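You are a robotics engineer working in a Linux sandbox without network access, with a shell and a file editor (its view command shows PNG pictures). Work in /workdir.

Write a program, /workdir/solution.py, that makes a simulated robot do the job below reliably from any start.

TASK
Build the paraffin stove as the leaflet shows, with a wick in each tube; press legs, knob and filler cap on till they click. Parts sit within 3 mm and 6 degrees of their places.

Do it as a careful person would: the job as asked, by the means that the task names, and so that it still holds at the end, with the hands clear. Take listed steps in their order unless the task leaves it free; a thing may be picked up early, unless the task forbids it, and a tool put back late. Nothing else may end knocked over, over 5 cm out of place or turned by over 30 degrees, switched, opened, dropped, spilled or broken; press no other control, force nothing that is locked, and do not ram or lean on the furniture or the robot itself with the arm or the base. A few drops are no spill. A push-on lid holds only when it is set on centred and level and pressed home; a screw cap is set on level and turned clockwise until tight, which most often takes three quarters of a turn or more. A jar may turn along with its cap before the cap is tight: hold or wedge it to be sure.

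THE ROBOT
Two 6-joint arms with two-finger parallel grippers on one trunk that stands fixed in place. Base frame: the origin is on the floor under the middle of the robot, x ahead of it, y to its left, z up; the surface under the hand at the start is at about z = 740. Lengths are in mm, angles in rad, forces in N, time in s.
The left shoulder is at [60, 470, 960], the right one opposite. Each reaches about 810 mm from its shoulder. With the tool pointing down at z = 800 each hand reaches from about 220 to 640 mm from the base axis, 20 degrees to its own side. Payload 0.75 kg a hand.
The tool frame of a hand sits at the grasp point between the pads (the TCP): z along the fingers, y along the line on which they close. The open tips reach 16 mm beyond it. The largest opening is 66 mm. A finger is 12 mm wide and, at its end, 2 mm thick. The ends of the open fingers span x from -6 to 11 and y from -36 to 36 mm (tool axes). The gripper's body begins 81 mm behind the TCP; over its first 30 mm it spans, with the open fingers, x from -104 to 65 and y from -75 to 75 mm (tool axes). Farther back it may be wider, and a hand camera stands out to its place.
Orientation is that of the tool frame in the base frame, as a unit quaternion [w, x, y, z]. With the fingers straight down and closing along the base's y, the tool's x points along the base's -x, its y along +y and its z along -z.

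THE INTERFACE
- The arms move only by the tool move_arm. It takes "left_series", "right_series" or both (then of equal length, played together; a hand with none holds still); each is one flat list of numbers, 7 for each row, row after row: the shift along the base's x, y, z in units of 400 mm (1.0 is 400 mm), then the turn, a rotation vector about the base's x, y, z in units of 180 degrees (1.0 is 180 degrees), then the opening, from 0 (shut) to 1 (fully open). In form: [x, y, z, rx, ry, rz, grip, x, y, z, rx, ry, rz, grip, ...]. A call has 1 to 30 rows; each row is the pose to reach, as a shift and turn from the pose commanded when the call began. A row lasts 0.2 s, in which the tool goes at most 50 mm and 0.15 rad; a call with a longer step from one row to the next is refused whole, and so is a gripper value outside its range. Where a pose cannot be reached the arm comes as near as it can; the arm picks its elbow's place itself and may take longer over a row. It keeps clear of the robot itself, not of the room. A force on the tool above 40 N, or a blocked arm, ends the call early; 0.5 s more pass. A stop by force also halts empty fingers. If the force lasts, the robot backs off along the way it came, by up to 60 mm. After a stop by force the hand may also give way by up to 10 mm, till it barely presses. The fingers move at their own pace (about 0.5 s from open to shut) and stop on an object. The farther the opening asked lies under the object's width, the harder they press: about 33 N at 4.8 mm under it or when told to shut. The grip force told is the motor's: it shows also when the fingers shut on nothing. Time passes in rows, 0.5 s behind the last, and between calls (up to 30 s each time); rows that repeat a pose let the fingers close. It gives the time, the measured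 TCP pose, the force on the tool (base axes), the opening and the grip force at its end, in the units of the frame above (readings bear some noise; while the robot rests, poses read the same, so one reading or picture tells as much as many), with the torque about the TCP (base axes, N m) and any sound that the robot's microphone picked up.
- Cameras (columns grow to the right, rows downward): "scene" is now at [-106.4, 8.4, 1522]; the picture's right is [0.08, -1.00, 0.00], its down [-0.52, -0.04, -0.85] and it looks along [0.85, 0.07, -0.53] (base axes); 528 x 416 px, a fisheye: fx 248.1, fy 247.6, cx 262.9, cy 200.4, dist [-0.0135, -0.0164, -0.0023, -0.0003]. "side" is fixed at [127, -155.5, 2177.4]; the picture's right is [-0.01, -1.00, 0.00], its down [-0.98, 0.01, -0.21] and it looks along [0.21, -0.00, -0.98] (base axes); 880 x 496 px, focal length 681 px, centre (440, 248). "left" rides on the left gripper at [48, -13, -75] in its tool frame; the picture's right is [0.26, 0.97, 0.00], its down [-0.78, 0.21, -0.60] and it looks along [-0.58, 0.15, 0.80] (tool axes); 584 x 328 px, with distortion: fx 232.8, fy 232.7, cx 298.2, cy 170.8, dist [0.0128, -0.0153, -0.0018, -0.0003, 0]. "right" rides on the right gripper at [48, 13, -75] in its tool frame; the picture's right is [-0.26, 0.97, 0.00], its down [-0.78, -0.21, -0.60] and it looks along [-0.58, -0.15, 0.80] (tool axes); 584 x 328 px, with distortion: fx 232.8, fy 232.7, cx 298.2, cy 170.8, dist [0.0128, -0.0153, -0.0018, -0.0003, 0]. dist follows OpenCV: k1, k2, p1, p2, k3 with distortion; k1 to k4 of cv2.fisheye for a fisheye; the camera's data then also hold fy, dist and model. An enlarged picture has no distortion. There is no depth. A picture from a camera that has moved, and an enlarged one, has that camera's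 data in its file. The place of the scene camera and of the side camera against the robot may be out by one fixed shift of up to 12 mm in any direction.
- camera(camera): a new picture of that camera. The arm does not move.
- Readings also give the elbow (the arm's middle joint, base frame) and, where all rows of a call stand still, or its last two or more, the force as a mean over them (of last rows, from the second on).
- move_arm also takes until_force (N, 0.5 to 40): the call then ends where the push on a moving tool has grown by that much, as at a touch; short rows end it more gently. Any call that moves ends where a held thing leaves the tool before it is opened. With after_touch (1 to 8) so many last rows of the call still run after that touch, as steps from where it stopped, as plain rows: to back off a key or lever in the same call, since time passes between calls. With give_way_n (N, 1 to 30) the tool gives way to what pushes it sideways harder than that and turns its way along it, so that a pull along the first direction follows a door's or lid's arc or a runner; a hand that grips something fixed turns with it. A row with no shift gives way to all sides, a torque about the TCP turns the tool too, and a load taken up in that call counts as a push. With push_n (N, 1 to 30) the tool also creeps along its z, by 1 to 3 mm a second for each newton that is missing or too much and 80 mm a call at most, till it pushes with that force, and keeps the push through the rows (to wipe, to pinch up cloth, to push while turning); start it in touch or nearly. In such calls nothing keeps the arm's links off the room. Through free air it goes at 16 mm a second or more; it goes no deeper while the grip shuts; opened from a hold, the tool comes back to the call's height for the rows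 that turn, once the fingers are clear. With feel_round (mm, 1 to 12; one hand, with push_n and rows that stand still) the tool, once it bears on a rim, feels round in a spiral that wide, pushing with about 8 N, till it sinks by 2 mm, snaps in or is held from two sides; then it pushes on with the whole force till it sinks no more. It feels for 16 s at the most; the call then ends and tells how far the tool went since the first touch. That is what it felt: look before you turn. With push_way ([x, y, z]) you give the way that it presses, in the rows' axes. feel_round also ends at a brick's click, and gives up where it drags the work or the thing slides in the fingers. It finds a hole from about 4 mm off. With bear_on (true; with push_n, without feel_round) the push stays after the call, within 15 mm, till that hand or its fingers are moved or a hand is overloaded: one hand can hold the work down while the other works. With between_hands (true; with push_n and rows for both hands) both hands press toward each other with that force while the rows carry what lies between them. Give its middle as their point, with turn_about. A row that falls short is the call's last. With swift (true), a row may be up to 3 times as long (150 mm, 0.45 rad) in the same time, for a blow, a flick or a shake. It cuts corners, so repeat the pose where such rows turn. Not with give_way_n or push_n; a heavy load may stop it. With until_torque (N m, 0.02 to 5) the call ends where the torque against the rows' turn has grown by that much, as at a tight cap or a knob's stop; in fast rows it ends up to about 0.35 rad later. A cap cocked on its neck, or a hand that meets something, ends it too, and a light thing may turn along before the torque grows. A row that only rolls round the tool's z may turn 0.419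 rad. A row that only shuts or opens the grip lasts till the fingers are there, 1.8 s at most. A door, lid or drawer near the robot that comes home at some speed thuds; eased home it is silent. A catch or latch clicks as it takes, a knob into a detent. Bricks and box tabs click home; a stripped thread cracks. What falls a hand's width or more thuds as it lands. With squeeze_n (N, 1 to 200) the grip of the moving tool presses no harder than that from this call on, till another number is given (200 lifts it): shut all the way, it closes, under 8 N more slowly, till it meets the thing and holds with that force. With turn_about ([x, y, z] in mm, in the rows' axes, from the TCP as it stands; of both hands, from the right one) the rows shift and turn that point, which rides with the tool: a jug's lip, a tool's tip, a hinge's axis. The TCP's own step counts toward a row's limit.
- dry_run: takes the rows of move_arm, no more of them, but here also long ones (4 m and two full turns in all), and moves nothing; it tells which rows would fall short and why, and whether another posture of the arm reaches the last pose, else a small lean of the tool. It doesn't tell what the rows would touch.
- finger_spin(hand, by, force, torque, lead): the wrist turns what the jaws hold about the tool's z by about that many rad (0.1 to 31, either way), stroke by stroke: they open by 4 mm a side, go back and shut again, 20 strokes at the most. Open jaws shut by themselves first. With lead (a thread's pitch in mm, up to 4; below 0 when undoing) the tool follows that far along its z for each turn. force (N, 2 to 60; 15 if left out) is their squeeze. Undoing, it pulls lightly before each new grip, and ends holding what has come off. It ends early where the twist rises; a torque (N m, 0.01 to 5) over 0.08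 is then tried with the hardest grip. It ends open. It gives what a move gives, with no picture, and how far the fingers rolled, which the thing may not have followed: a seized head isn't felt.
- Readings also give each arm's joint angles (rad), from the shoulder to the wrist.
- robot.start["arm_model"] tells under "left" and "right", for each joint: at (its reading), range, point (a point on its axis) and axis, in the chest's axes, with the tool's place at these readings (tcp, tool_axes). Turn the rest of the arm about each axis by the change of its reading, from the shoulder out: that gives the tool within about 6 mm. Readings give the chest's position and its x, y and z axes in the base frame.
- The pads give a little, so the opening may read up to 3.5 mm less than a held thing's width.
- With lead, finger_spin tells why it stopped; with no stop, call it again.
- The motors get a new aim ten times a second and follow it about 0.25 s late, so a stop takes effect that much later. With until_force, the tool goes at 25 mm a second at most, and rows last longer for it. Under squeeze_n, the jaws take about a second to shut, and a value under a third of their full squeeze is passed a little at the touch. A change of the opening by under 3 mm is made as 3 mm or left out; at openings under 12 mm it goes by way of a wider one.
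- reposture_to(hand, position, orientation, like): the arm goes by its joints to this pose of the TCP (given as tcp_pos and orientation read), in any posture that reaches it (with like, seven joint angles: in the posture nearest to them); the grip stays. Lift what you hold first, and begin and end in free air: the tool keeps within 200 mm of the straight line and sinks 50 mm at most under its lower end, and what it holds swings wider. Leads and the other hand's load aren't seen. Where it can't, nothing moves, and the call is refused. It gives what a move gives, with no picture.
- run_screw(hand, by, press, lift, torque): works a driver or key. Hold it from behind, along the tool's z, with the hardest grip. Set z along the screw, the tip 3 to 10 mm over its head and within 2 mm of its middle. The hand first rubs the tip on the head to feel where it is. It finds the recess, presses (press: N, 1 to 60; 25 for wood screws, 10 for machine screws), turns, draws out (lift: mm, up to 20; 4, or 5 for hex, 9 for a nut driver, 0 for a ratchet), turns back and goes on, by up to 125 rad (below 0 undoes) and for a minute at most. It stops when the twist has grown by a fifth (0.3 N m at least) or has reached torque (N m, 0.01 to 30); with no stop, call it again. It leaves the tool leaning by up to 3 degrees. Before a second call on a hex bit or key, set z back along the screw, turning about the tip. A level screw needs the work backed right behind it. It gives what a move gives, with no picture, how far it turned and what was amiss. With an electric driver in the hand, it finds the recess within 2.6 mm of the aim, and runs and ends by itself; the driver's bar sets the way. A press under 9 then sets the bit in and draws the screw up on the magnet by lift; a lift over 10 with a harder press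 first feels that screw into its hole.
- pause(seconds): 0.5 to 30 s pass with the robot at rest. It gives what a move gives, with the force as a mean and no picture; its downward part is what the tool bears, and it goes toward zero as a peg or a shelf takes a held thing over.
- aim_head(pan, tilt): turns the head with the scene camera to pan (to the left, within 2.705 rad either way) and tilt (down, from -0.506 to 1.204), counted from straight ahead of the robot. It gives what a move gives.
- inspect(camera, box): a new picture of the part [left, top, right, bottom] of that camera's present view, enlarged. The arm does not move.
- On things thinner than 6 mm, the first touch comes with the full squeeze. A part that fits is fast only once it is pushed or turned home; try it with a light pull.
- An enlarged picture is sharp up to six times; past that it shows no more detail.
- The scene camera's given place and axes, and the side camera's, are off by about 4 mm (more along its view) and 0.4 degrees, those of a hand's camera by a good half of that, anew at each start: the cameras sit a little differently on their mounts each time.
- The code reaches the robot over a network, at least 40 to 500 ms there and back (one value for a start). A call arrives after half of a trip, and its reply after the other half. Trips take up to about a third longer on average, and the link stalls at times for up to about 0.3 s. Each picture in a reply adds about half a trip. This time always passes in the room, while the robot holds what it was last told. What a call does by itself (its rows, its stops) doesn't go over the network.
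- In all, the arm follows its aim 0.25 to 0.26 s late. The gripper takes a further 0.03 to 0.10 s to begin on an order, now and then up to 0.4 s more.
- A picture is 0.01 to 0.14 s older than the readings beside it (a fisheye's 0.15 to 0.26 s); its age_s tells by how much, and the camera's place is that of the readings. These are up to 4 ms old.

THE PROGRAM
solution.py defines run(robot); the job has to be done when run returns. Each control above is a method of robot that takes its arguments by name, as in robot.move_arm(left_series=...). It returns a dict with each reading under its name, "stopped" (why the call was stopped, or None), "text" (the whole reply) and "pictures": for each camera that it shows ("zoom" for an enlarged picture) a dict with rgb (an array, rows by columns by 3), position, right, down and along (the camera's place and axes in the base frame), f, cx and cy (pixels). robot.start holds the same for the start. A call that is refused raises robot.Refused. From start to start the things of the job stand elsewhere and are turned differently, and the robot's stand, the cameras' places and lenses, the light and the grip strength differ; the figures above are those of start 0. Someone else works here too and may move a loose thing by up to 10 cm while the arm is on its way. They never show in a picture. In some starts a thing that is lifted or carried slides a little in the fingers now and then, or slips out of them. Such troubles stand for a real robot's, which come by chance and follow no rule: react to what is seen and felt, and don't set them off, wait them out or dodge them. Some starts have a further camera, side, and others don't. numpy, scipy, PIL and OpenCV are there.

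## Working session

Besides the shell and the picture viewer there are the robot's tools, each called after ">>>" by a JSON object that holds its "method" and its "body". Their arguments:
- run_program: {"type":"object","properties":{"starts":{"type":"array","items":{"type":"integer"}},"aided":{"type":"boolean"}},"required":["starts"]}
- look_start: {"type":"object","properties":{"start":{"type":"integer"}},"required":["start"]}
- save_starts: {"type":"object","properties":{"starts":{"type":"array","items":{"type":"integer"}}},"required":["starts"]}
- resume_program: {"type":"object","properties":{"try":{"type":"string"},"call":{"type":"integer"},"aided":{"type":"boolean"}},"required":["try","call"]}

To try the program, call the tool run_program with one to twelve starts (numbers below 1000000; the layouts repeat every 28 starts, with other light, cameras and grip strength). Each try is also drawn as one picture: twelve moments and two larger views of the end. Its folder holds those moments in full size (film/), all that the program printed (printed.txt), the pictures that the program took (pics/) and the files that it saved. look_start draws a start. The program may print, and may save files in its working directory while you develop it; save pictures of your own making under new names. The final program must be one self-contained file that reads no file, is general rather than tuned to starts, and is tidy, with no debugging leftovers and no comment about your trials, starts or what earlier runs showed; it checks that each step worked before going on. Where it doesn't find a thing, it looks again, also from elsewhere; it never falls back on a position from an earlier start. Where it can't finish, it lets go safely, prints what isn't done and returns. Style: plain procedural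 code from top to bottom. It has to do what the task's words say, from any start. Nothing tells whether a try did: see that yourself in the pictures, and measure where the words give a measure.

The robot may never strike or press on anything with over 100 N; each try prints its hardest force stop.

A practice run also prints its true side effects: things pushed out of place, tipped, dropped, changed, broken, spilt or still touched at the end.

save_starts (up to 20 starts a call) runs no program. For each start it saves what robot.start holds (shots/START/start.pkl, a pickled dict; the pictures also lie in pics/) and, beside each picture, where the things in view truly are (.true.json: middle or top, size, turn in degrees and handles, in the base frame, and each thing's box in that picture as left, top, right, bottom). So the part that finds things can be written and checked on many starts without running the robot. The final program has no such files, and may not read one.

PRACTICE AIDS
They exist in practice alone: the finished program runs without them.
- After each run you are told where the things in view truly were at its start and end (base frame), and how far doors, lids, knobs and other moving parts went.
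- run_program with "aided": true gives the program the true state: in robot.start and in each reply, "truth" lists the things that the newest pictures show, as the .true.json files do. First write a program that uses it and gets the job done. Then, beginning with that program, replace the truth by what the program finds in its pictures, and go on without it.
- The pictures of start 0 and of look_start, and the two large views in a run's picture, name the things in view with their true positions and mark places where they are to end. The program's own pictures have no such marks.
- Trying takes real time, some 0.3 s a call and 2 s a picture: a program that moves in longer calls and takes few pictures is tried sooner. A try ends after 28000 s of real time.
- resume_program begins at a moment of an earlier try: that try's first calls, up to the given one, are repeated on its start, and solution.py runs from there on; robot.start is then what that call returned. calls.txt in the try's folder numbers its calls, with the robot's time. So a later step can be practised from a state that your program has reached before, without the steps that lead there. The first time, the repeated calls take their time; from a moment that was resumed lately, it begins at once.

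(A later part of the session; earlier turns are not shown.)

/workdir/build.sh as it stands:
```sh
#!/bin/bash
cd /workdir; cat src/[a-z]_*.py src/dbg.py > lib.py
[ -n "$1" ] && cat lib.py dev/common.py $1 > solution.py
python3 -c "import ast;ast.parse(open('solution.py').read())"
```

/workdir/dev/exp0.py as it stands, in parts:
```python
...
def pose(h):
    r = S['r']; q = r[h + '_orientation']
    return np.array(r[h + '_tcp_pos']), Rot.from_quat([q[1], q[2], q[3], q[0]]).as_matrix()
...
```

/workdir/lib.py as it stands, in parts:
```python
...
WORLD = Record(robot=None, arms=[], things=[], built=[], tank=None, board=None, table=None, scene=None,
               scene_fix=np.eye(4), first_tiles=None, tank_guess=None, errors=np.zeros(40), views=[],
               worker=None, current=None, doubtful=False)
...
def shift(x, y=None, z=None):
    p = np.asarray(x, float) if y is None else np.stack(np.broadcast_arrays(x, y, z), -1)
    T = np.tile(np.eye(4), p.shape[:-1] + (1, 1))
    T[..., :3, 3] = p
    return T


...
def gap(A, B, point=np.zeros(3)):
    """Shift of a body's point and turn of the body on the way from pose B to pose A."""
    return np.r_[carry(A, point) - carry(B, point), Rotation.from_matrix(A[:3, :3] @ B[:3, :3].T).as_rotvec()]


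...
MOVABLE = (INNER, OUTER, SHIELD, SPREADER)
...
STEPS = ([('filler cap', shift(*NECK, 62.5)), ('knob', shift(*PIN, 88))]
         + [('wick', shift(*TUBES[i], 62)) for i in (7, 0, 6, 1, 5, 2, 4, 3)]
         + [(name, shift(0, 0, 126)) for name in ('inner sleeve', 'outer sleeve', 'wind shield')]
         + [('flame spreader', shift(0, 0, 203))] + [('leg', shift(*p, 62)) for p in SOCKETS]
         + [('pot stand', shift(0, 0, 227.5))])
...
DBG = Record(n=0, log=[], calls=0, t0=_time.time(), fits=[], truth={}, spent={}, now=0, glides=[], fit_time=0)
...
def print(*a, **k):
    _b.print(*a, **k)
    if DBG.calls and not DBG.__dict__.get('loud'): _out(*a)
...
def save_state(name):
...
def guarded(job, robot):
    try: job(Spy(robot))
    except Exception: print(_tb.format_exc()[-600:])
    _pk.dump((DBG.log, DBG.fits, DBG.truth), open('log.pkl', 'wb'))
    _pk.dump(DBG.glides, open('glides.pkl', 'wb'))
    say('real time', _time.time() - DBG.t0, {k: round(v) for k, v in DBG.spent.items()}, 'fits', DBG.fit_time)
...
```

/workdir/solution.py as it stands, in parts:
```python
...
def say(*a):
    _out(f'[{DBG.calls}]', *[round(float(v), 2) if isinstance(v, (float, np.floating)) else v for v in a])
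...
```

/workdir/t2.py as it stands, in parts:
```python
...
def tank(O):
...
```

```bash
cd /workdir; for n in 134 140 152 166; do echo == $n; grep -n "STAND\|trying" runs/036_start$n/say.txt | grep -v "^[0-9]*:\[[0-9][0-9]\]\|^[0-9]*:\[[0-9]\]" | tail -16 | cut -c1-130; done; cat dev/common.py | cut -c1-200 | head -40
```

```text
== 134
472:[699]   fit345 STAND [697, 699] sc 0.73 n 395 [-3.12  5.46 -0.05] [-0.08 -0.05 -0.01]
473:trying again: the pot stand lies otherwise than it seemed
475:[708]   fit347 STAND [707, 708] sc 0.50 n 521 [-2.13 -3.22 -3.14] [ 0.64  0.49 -0.79]
476:[708]   fit348 STAND [707, 708] sc 0.69 n 506 [ -0.06 -10.87  -1.25] [ 0.21  0.32 -1.22]
477:[708]   fit349 STAND [707, 708] sc 0.69 n 506 [ -0.07 -10.89  -1.27] [ 0.22  0.32 -1.23]
478:[708]   fit350 STAND [707, 708] sc 0.69 n 507 [ -0.02 -10.93  -1.27] [ 0.2   0.32 -1.24]
479:[712]   fit351 STAND [712] sc 0.75 n 197 [-0.19  5.69  1.02] [-0.17 -0.2   1.48]
480:[714]   fit352 STAND [712, 714] sc 0.73 n 407 [-0.09 -0.22 -0.01] [-0.01 -0.03 -0.06]
483:[724]   fit354 STAND [723, 724] sc 0.68 n 655 [ 0.77 -1.64 -1.56] [-0.8  0.9 -1.6]
484:[724]   fit355 STAND [723, 724] sc 0.68 n 654 [ 1.27 -3.98 -1.27] [-0.91  0.87 -1.72]
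485:[724]   fit356 STAND [723, 724] sc 0.68 n 654 [ 0.65 -1.93 -1.66] [-0.8   0.91 -1.61]
486:[724]   fit357 STAND [723, 724] sc 0.68 n 655 [ 1.29 -3.66 -1.21] [-0.91  0.88 -1.7 ]
487:[729]   fit358 STAND [729] sc 0.68 n 220 [ 0.05 -3.92  0.08] [0.12 0.   4.11]
488:[732]   fit359 STAND [729, 732] sc 0.66 n 422 [-0.23  0.   -0.7 ] [-0.22  0.15 -0.49]
493:[748]   fit363 STAND [744, 748] sc 0.71 n 901 [-0.97  0.42 -2.82] [ 0.77  1.38 -3.3 ]
498:[759]   fit366 STAND [758, 759] sc 0.64 n 620 [ 0.87 -0.52 -1.78] [-0.09  0.13  0.04]
== 140
274:trying again: the wick is no longer where it was
285:trying again: the wick lies otherwise than it seemed
409:trying again: the leg has slipped out of the fingers
426:[675]   fit299 STAND [675] sc 0.65 n 181 [ 2.79  1.2  -0.72] [ 0.33 -0.34  0.33]
427:[677]   fit300 STAND [675, 677] sc 0.64 n 323 [ 0.12 -0.06 -0.06] [ 0.   -0.01 -0.  ]
430:[687]   fit302 STAND [686, 687] sc 0.67 n 649 [-0.9   1.07 -0.18] [ 0.26  0.15 -0.84]
431:[687]   fit303 STAND [686, 687] sc 0.67 n 649 [-0.91  1.09 -0.18] [ 0.27  0.14 -0.83]
432:[687]   fit304 STAND [686, 687] sc 0.65 n 646 [-0.57  1.17  1.04] [ 0.21  0.24 -0.84]
433:[687]   fit305 STAND [686, 687] sc 0.67 n 650 [-0.85  1.15 -0.06] [ 0.27  0.16 -0.83]
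434:[692]   fit306 STAND [692] sc 0.62 n 185 [-2.72 -1.17 -0.57] [-1.47  0.41 -0.2 ]
435:[694]   fit307 STAND [692, 694] sc 0.57 n 355 [4.98 3.33 1.41] [ 1.79 -0.59 -0.75]
441:[712]   fit312 STAND [707, 708, 712] sc 0.65 n 1034 [-4.32 -1.02 -3.1 ] [-0.5   1.33  0.82]
446:[720]   fit315 STAND [719, 720] sc 0.60 n 615 [ 0.15 -0.89 -1.5 ] [ 0.31  0.45 -0.58]
== 152
335:trying again: the wind shield has slipped out of the fingers
372:trying again: the fingers missed the wind shield
451:[699]   fit324 STAND [699] sc 0.72 n 171 [-0.67 -1.05 -0.69] [-0.12 -0.12 -0.15]
452:[701]   fit325 STAND [699, 701] sc 0.70 n 313 [ 0.13  0.15 -0.08] [-0.12 -0.05  0.06]
455:[712]   fit327 STAND [711, 712] sc 0.62 n 559 [ 0.6   1.51 -0.78] [0.54 0.56 0.46]
456:[712]   fit328 STAND [711, 712] sc 0.62 n 560 [ 0.59  1.54 -0.79] [0.55 0.56 0.47]
457:[712]   fit329 STAND [711, 712] sc 0.62 n 560 [ 0.58  1.53 -0.79] [0.55 0.57 0.46]
458:[712]   fit330 STAND [711, 712] sc 0.62 n 559 [ 0.59  1.55 -0.78] [0.56 0.56 0.47]
459:[716]   fit331 STAND [716] sc 0.82 n 128 [-0.01  0.94 -1.89] [-1.22  0.21  0.32]
460:[718]   fit332 STAND [716, 718] sc 0.70 n 311 [ 3.8   1.96 -0.17] [ 0.07 -0.21 -3.21]
465:[733]   fit336 STAND [729, 733] sc 0.64 n 935 [-1.69 -4.64 -3.08] [-1.65 -0.24  3.13]
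469:[736]   fit339 STAND [735, 736] sc 0.66 n 932 [-0.16 -0.05 -0.14] [-0.04 -0.15 -0.12]
474:[746]   fit342 STAND [745, 746] sc 0.68 n 557 [ 0.54 -0.18 -0.93] [-0.08  0.02  0.19]
== 166
122:trying again: the flame spreader was not found
450:trying again: the fingers missed the leg
464:[735]   fit319 STAND [735] sc 0.75 n 156 [ 1.52 -0.1  -0.05] [-0.03  0.07 -0.09]
465:[738]   fit320 STAND [735, 738] sc 0.74 n 304 [ 0.1  -0.1  -0.02] [ 0.05 -0.   -0.07]
468:[750]   fit322 STAND [749, 750] sc 0.67 n 512 [-0.98 -0.3  -0.82] [ 0.24  0.2  -0.07]
469:[750]   fit323 STAND [749, 750] sc 0.67 n 512 [-1.01 -0.28 -0.85] [ 0.24  0.21 -0.07]
470:[750]   fit324 STAND [749, 750] sc 0.67 n 512 [-1.01 -0.28 -0.85] [ 0.24  0.21 -0.07]
471:[750]   fit325 STAND [749, 750] sc 0.67 n 512 [-1.01 -0.3  -0.83] [ 0.23  0.2  -0.07]
472:[754]   fit326 STAND [754] sc 0.63 n 154 [4.02 3.09 1.42] [-0.23 -0.14  3.19]
473:[756]   fit327 STAND [754, 756] sc 0.58 n 356 [-0.2   0.2  -0.53] [-0.02 -0.09 -0.35]
478:[769]   fit331 STAND [766, 769] sc 0.69 n 904 [-1.32 -3.86 -3.26] [-1.48 -0.04 -2.97]
483:[779]   fit334 STAND [778, 779] sc 0.66 n 566 [-0.05 -1.84 -1.94] [ 0.18  0.04 -0.15]
def named(n): return [t for t in WORLD.things if t.name == n]
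def resume(path, robot):
    load_state(path, robot); take(robot.start)
    if not WORLD.built: WORLD.built = [WORLD.tank]
    for t in WORLD.things:
        if not isinstance(vars(t).get('failures'), int): t.failures = 0
        vars(t).setdefault('examined', False); vars(t).setdefault('missed', False); vars(t).setdefault('home', None); vars(t).setdefault('detours', 0); vars(t).setdefault('not_at', []); t.last = None 
    for p in [WORLD.scene] + [a.whole for a in WORLD.arms]: vars(p).setdefault('fix', np.eye(4))
    for a in WORLD.arms: vars(a).setdefault('bearing', False); vars(a).setdefault('retreat', None)
def traced(name, show):
    f = globals()[name]
    def g(*a, **k):
        r = f(*a, **k); say(name, *show(r, *a, **k)); return r
    globals()[name] = g
def _rel(t, seat):
    R = inv(seat) @ pose_of(t); return R[:3, 3], R[:2, 2] / DEG
def _F(arm): return DBG.last.get(arm.side + '_wrist_force')
traced('measure', lambda r, t, seat, p: _rel(t, seat))
traced('enter', lambda r, t, seat: (r, *_rel(t, seat), _F(t.arm)))
traced('press', lambda r, arm, t, home, forces: (r, len(forces), gap(tool_pose(arm), home, PAD)[:3]))
traced('tamp', lambda r, t, seat: (t.fast,))
traced('seated', lambda r, t, seat: (r, t.name, *_rel(t, seat)))
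traced('set_down', lambda r, t, place: (t.name, t.pose[:3, 3], t.pose[:3, 2]))
traced('search', lambda r, t, *a: (t.name, *((carry(t.pose, t.shape.middle).round(), t.pose[:3, 2]) if r else ('not found',))))
traced('pick_up', lambda r, p: (p.thing.name, p.arm.side, f'{p.merit:.1f} t{np.arccos(-p.grip[2,2])/DEG:.0f}{"u" if p.grip[2,0]>0 else "d"} h{carry(p.grip, PAD)[2]:.0f}', 'width', p.arm.width, _F(p.ar
_install = install
def install(name, nominal):
    _install(name, nominal); say('=== DONE', name, len(WORLD.built) - 1, 'time', DBG.now, 'real', _time.time() - DBG.t0); save_state(f's{len(WORLD.built) - 1}_{DBG.calls}')
_run = run
_glide = glide
def glide(arm, goal, pace=18., free=True):
    q0, drag, n0 = arm.q, arm.drag.copy(), DBG.calls; r = _glide(arm, goal, pace, free)
    DBG.glides.append(dict(call=DBG.calls, side=arm.side, q0=q0, goal=solve(arm, goal), q=arm.q, drag=drag, free=free, pace=pace, miss=gap(tool_pose(arm), goal, PAD), load=arm.load.name if arm.load el
                           by=_sys._getframe(1).f_code.co_name + '<' + _sys._getframe(2).f_code.co_name, way=gap(goal, tool_pose(arm, q0), PAD)))
    return r
```

```bash
cd /workdir; cat > dev/moved.py <<'E'
del STEPS[2:]
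def _case(): return min((44, -99, -171, -63), key=lambda y: abs(y - WORLD.tank.pose[1, 3]))
_add = add_thing
def add_thing(name, shape, pose=None):
    if name in ('board', 'table') and _case() == -63: pose = shift(70, -50, 0) @ pose
    return _add(name, shape, pose)
_prepare = prepare
def prepare():
    d = {44: (54, -24, 0), -99: (20, 12, 0), -171: (-7, 8, 0), -63: (0, 0, 0)}[_case()]
    print('case', d, 'board-tank', gap(WORLD.board.pose, WORLD.tank.pose)[:3])
    WORLD.tank.pose = shift(d) @ WORLD.tank.pose
    _prepare(); save_state(f's0_{DBG.calls}')
    print('calls', DBG.calls, 'board-tank', gap(WORLD.board.pose, WORLD.tank.pose)[:3], 'tank', WORLD.tank.pose[:3, 3], [(t.name, t.pose[:2, 3].round()) for t in WORLD.things if t.shape in MOVABLE and t.pose is not None])
def run(robot): guarded(_run, robot)
E
./build.sh dev/moved.py
```

```text
(no output)
```

>>> {"method": "run_program", "body": {"starts": [139,134,140,152]}}

```text
start 139: the program ran to its end; ended at 327 s after 218 calls; force stops 0; side effects: none; picture: runs/037_start139/film.png
truly, at the start (base frame, mm): stove tank middle [486.0, 44.0, 819.0], turned -91.0 degrees; glass fibre wick middle [332.0, 383.0, 793.0], turned -91.0 degrees; glass fibre wick middle [331.0, 347.0, 793.0], turned -91.0 degrees; glass fibre wick middle [330.0, 311.0, 793.0], turned -91.0 degrees; glass fibre wick middle [329.0, 275.0, 793.0], turned -91.0 degrees; glass fibre wick middle [377.0, 382.0, 793.0], turned -91.0 degrees; glass fibre wick middle [376.0, 346.0, 793.0], turned -91.0 degrees; glass fibre wick middle [375.0, 310.0, 793.0], turned -91.0 degrees; glass fibre wick middle [374.0, 274.0, 793.0], turned -91.0 degrees; inner sleeve middle [415.0, -129.0, 794.0], turned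 -91.0 degrees; outer sleeve middle [383.0, -317.0, 797.0], turned -176.0 degrees; wind shield middle [600.0, -212.0, 798.0], turned -61.0 degrees; flame spreader middle [325.0, -152.0, 766.0], turned -91.0 degrees; pot stand middle [520.0, 299.0, 775.0], turned -91.0 degrees; stove leg middle [328.0, 223.0, 840.0], turned -91.0 degrees; stove leg middle [327.0, 183.0, 840.0], turned -91.0 degrees
truly, at the end (base frame, mm): stove tank middle [486.0, 44.0, 819.0], turned -91.0 degrees; glass fibre wick middle [332.0, 383.0, 793.0], turned -91.0 degrees; glass fibre wick middle [331.0, 347.0, 793.0], turned -91.0 degrees; glass fibre wick middle [330.0, 311.0, 793.0], turned -91.0 degrees; glass fibre wick middle [329.0, 275.0, 793.0], turned -91.0 degrees; glass fibre wick middle [377.0, 382.0, 793.0], turned -91.0 degrees; glass fibre wick middle [376.0, 346.0, 793.0], turned -91.0 degrees; glass fibre wick middle [375.0, 310.0, 793.0], turned -91.0 degrees; glass fibre wick middle [374.0, 274.0, 793.0], turned -91.0 degrees; inner sleeve middle [415.0, -129.0, 794.0], turned -91.0 degrees; outer sleeve middle [383.0, -317.0, 797.0], turned -176.0 degrees; wind shield middle [600.0, -212.0, 798.0], turned -61.0 degrees; flame spreader middle [325.0, -152.0, 766.0], turned -91.0 degrees; pot stand middle [520.0, 299.0, 775.0], turned -91.0 degrees; stove leg middle [328.0, 223.0, 840.0], turned -91.0 degrees; stove leg middle [327.0, 183.0, 840.0], turned -91.0 degrees
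case (54, -24, 0) board-tank [0. 0. 0.]
trying again: the tank has been moved
calls 114 board-tank [0.24 0.04 0.06] tank [488.89  38.67 752.05] [('wind shield', array([ 597., -218.])), ('outer sleeve', array([ 381., -323.])), ('inner sleeve', array([ 413., -134.])), ('flame spreader', array([ 323., -156.]))]
trying again: the knob lies otherwise than it seemed
the stove is built

start 134: the program ran to its end; ended at 408 s after 281 calls; force stops 0; side effects: none; picture: runs/037_start134/film.png
truly, at the start (base frame, mm): stove tank middle [490.0, -99.0, 819.0], turned -90.0 degrees; glass fibre wick middle [325.0, 234.0, 793.0], turned -90.0 degrees; glass fibre wick middle [326.0, 198.0, 793.0], turned -90.0 degrees; glass fibre wick middle [326.0, 162.0, 793.0], turned -90.0 degrees; glass fibre wick middle [326.0, 126.0, 793.0], turned -90.0 degrees; glass fibre wick middle [370.0, 235.0, 793.0], turned -90.0 degrees; glass fibre wick middle [371.0, 199.0, 793.0], turned -90.0 degrees; glass fibre wick middle [371.0, 163.0, 793.0], turned -90.0 degrees; glass fibre wick middle [371.0, 127.0, 793.0], turned -90.0 degrees; inner sleeve middle [424.0, -275.0, 794.0], turned -90.0 degrees; outer sleeve middle [399.0, -507.0, 793.0], turned 135.0 degrees; wind shield middle [559.0, -364.0, 798.0], turned -175.0 degrees; flame spreader middle [334.0, -301.0, 766.0], turned -90.0 degrees; pot stand middle [516.0, 156.0, 775.0], turned -90.0 degrees; stove leg middle [326.0, 74.0, 840.0], turned -90.0 degrees; stove leg middle [327.0, 34.0, 840.0], turned -90.0 degrees
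truly, at the end (base frame, mm): stove tank middle [489.0, -100.0, 819.0], turned -90.0 degrees; glass fibre wick middle [325.0, 234.0, 793.0], turned -90.0 degrees; glass fibre wick middle [326.0, 198.0, 793.0], turned -90.0 degrees; glass fibre wick middle [326.0, 162.0, 793.0], turned -90.0 degrees; glass fibre wick middle [326.0, 126.0, 793.0], turned -90.0 degrees; glass fibre wick middle [370.0, 235.0, 793.0], turned -90.0 degrees; glass fibre wick middle [371.0, 199.0, 793.0], turned -90.0 degrees; glass fibre wick middle [371.0, 163.0, 793.0], turned -90.0 degrees; glass fibre wick middle [371.0, 127.0, 793.0], turned -90.0 degrees; inner sleeve middle [424.0, -275.0, 794.0], turned -90.0 degrees; outer sleeve middle [399.0, -507.0, 793.0], turned 135.0 degrees; wind shield middle [559.0, -364.0, 798.0], turned -175.0 degrees; flame spreader middle [334.0, -301.0, 766.0], turned -90.0 degrees; pot stand middle [516.0, 156.0, 775.0], turned -90.0 degrees; stove leg middle [326.0, 74.0, 840.0], turned -90.0 degrees; stove leg middle [327.0, 34.0, 840.0], turned -90.0 degrees
case (20, 12, 0) board-tank [0. 0. 0.]
trying again: the tank has been moved
calls 198 board-tank [-0.89 -0.27  0.38] tank [496.23 -94.3  751.97] [('wind shield', array([ 562., -355.])), ('outer sleeve', array([ 403., -489.])), ('inner sleeve', array([ 427., -268.])), ('flame spreader', array([ 338., -294.]))]
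the stove is built

start 140: the program ran to its end; ended at 426 s after 280 calls; force stops 0; side effects: none; picture: runs/037_start140/film.png
truly, at the start (base frame, mm): stove tank middle [482.0, -171.0, 819.0], turned -90.0 degrees; glass fibre wick middle [320.0, 164.0, 793.0], turned -90.0 degrees; glass fibre wick middle [320.0, 128.0, 793.0], turned -90.0 degrees; glass fibre wick middle [320.0, 92.0, 793.0], turned -90.0 degrees; glass fibre wick middle [320.0, 56.0, 793.0], turned -90.0 degrees; glass fibre wick middle [365.0, 164.0, 793.0], turned -90.0 degrees; glass fibre wick middle [365.0, 128.0, 793.0], turned -90.0 degrees; glass fibre wick middle [365.0, 92.0, 793.0], turned -90.0 degrees; glass fibre wick middle [365.0, 56.0, 793.0], turned -90.0 degrees; inner sleeve middle [415.0, -346.0, 794.0], turned -90.0 degrees; outer sleeve middle [398.0, -492.0, 797.0], turned 93.0 degrees; wind shield middle [579.0, -466.0, 798.0], turned 98.0 degrees; flame spreader middle [325.0, -371.0, 766.0], turned -90.0 degrees; pot stand middle [510.0, 84.0, 775.0], turned -90.0 degrees; stove leg middle [320.0, 4.0, 840.0], turned -90.0 degrees; stove leg middle [320.0, -36.0, 840.0], turned -90.0 degrees
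truly, at the end (base frame, mm): stove tank middle [482.0, -171.0, 819.0], turned -90.0 degrees; glass fibre wick middle [320.0, 164.0, 793.0], turned -90.0 degrees; glass fibre wick middle [320.0, 128.0, 793.0], turned -90.0 degrees; glass fibre wick middle [320.0, 92.0, 793.0], turned -90.0 degrees; glass fibre wick middle [320.0, 56.0, 793.0], turned -90.0 degrees; glass fibre wick middle [365.0, 164.0, 793.0], turned -90.0 degrees; glass fibre wick middle [365.0, 128.0, 793.0], turned -90.0 degrees; glass fibre wick middle [365.0, 92.0, 793.0], turned -90.0 degrees; glass fibre wick middle [365.0, 56.0, 793.0], turned -90.0 degrees; inner sleeve middle [415.0, -346.0, 794.0], turned -90.0 degrees; outer sleeve middle [398.0, -492.0, 797.0], turned 93.0 degrees; wind shield middle [579.0, -466.0, 798.0], turned 98.0 degrees; flame spreader middle [325.0, -371.0, 766.0], turned -90.0 degrees; pot stand middle [510.0, 84.0, 775.0], turned -90.0 degrees; stove leg middle [320.0, 4.0, 840.0], turned -90.0 degrees; stove leg middle [320.0, -36.0, 840.0], turned -90.0 degrees
case (-7, 8, 0) board-tank [0. 0. 0.]
trying again: the tank has been moved
calls 190 board-tank [-0.15 -0.23 -0.7 ] tank [ 487.51 -170.02  750.93] [('wind shield', array([ 586., -465.])), ('outer sleeve', array([ 406., -493.])), ('inner sleeve', array([ 421., -347.])), ('flame spreader', array([ 331., -372.]))]
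the stove is built

start 152: the program ran to its end; ended at 309 s after 196 calls; force stops 0; side effects: none; picture: runs/037_start152/film.png
truly, at the start (base frame, mm): stove tank middle [485.0, -63.0, 819.0], turned -89.0 degrees; glass fibre wick middle [314.0, 267.0, 793.0], turned -89.0 degrees; glass fibre wick middle [315.0, 231.0, 793.0], turned -89.0 degrees; glass fibre wick middle [316.0, 195.0, 793.0], turned -89.0 degrees; glass fibre wick middle [317.0, 159.0, 793.0], turned -89.0 degrees; glass fibre wick middle [359.0, 269.0, 793.0], turned -89.0 degrees; glass fibre wick middle [360.0, 233.0, 793.0], turned -89.0 degrees; glass fibre wick middle [361.0, 197.0, 793.0], turned -89.0 degrees; glass fibre wick middle [362.0, 161.0, 793.0], turned -89.0 degrees; inner sleeve middle [422.0, -240.0, 794.0], turned -89.0 degrees; outer sleeve middle [440.0, -398.0, 797.0], turned 117.0 degrees; wind shield middle [637.0, -292.0, 797.0], turned 82.0 degrees; flame spreader middle [289.0, -279.0, 766.0], turned -64.0 degrees; pot stand middle [506.0, 192.0, 775.0], turned -89.0 degrees; stove leg middle [318.0, 107.0, 840.0], turned -89.0 degrees; stove leg middle [319.0, 67.0, 840.0], turned -89.0 degrees
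truly, at the end (base frame, mm): stove tank middle [484.0, -63.0, 819.0], turned -88.0 degrees; glass fibre wick middle [314.0, 267.0, 793.0], turned -89.0 degrees; glass fibre wick middle [315.0, 231.0, 793.0], turned -89.0 degrees; glass fibre wick middle [316.0, 195.0, 793.0], turned -89.0 degrees; glass fibre wick middle [317.0, 159.0, 793.0], turned -89.0 degrees; glass fibre wick middle [359.0, 269.0, 793.0], turned -89.0 degrees; glass fibre wick middle [360.0, 233.0, 793.0], turned -89.0 degrees; glass fibre wick middle [361.0, 197.0, 793.0], turned -89.0 degrees; glass fibre wick middle [362.0, 161.0, 793.0], turned -89.0 degrees; inner sleeve middle [422.0, -240.0, 794.0], turned -89.0 degrees; outer sleeve middle [440.0, -398.0, 797.0], turned 117.0 degrees; wind shield middle [637.0, -292.0, 797.0], turned 82.0 degrees; flame spreader middle [289.0, -279.0, 766.0], turned -64.0 degrees; pot stand middle [506.0, 192.0, 775.0], turned -89.0 degrees; stove leg middle [318.0, 107.0, 840.0], turned -89.0 degrees; stove leg middle [319.0, 67.0, 840.0], turned -89.0 degrees
case (0, 0, 0) board-tank [-1.56 -1.16  0.  ]
calls 100 board-tank [-1.55 -1.17  0.  ] tank [491.8  -60.06 752.09] [('wind shield', array([ 648., -293.])), ('outer sleeve', array([ 441., -392.])), ('inner sleeve', array([ 424., -236.])), ('flame spreader', array([ 293., -276.]))]
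the stove is built
```

```bash
cd /workdir; cat src/[a-z]_*.py > solution.py; grep -c "DBG\|say(" solution.py; awk 'length>120' solution.py | wc -l; python3 unused.py; python3 -c "import solution; print('ok')"; rm -rf src_038; cp -r src src_038; cp solution.py sol_clean_038.py; wc -l solution.py
```

```text
0
0
unused global run
unused field None
ok
2236 solution.py
```

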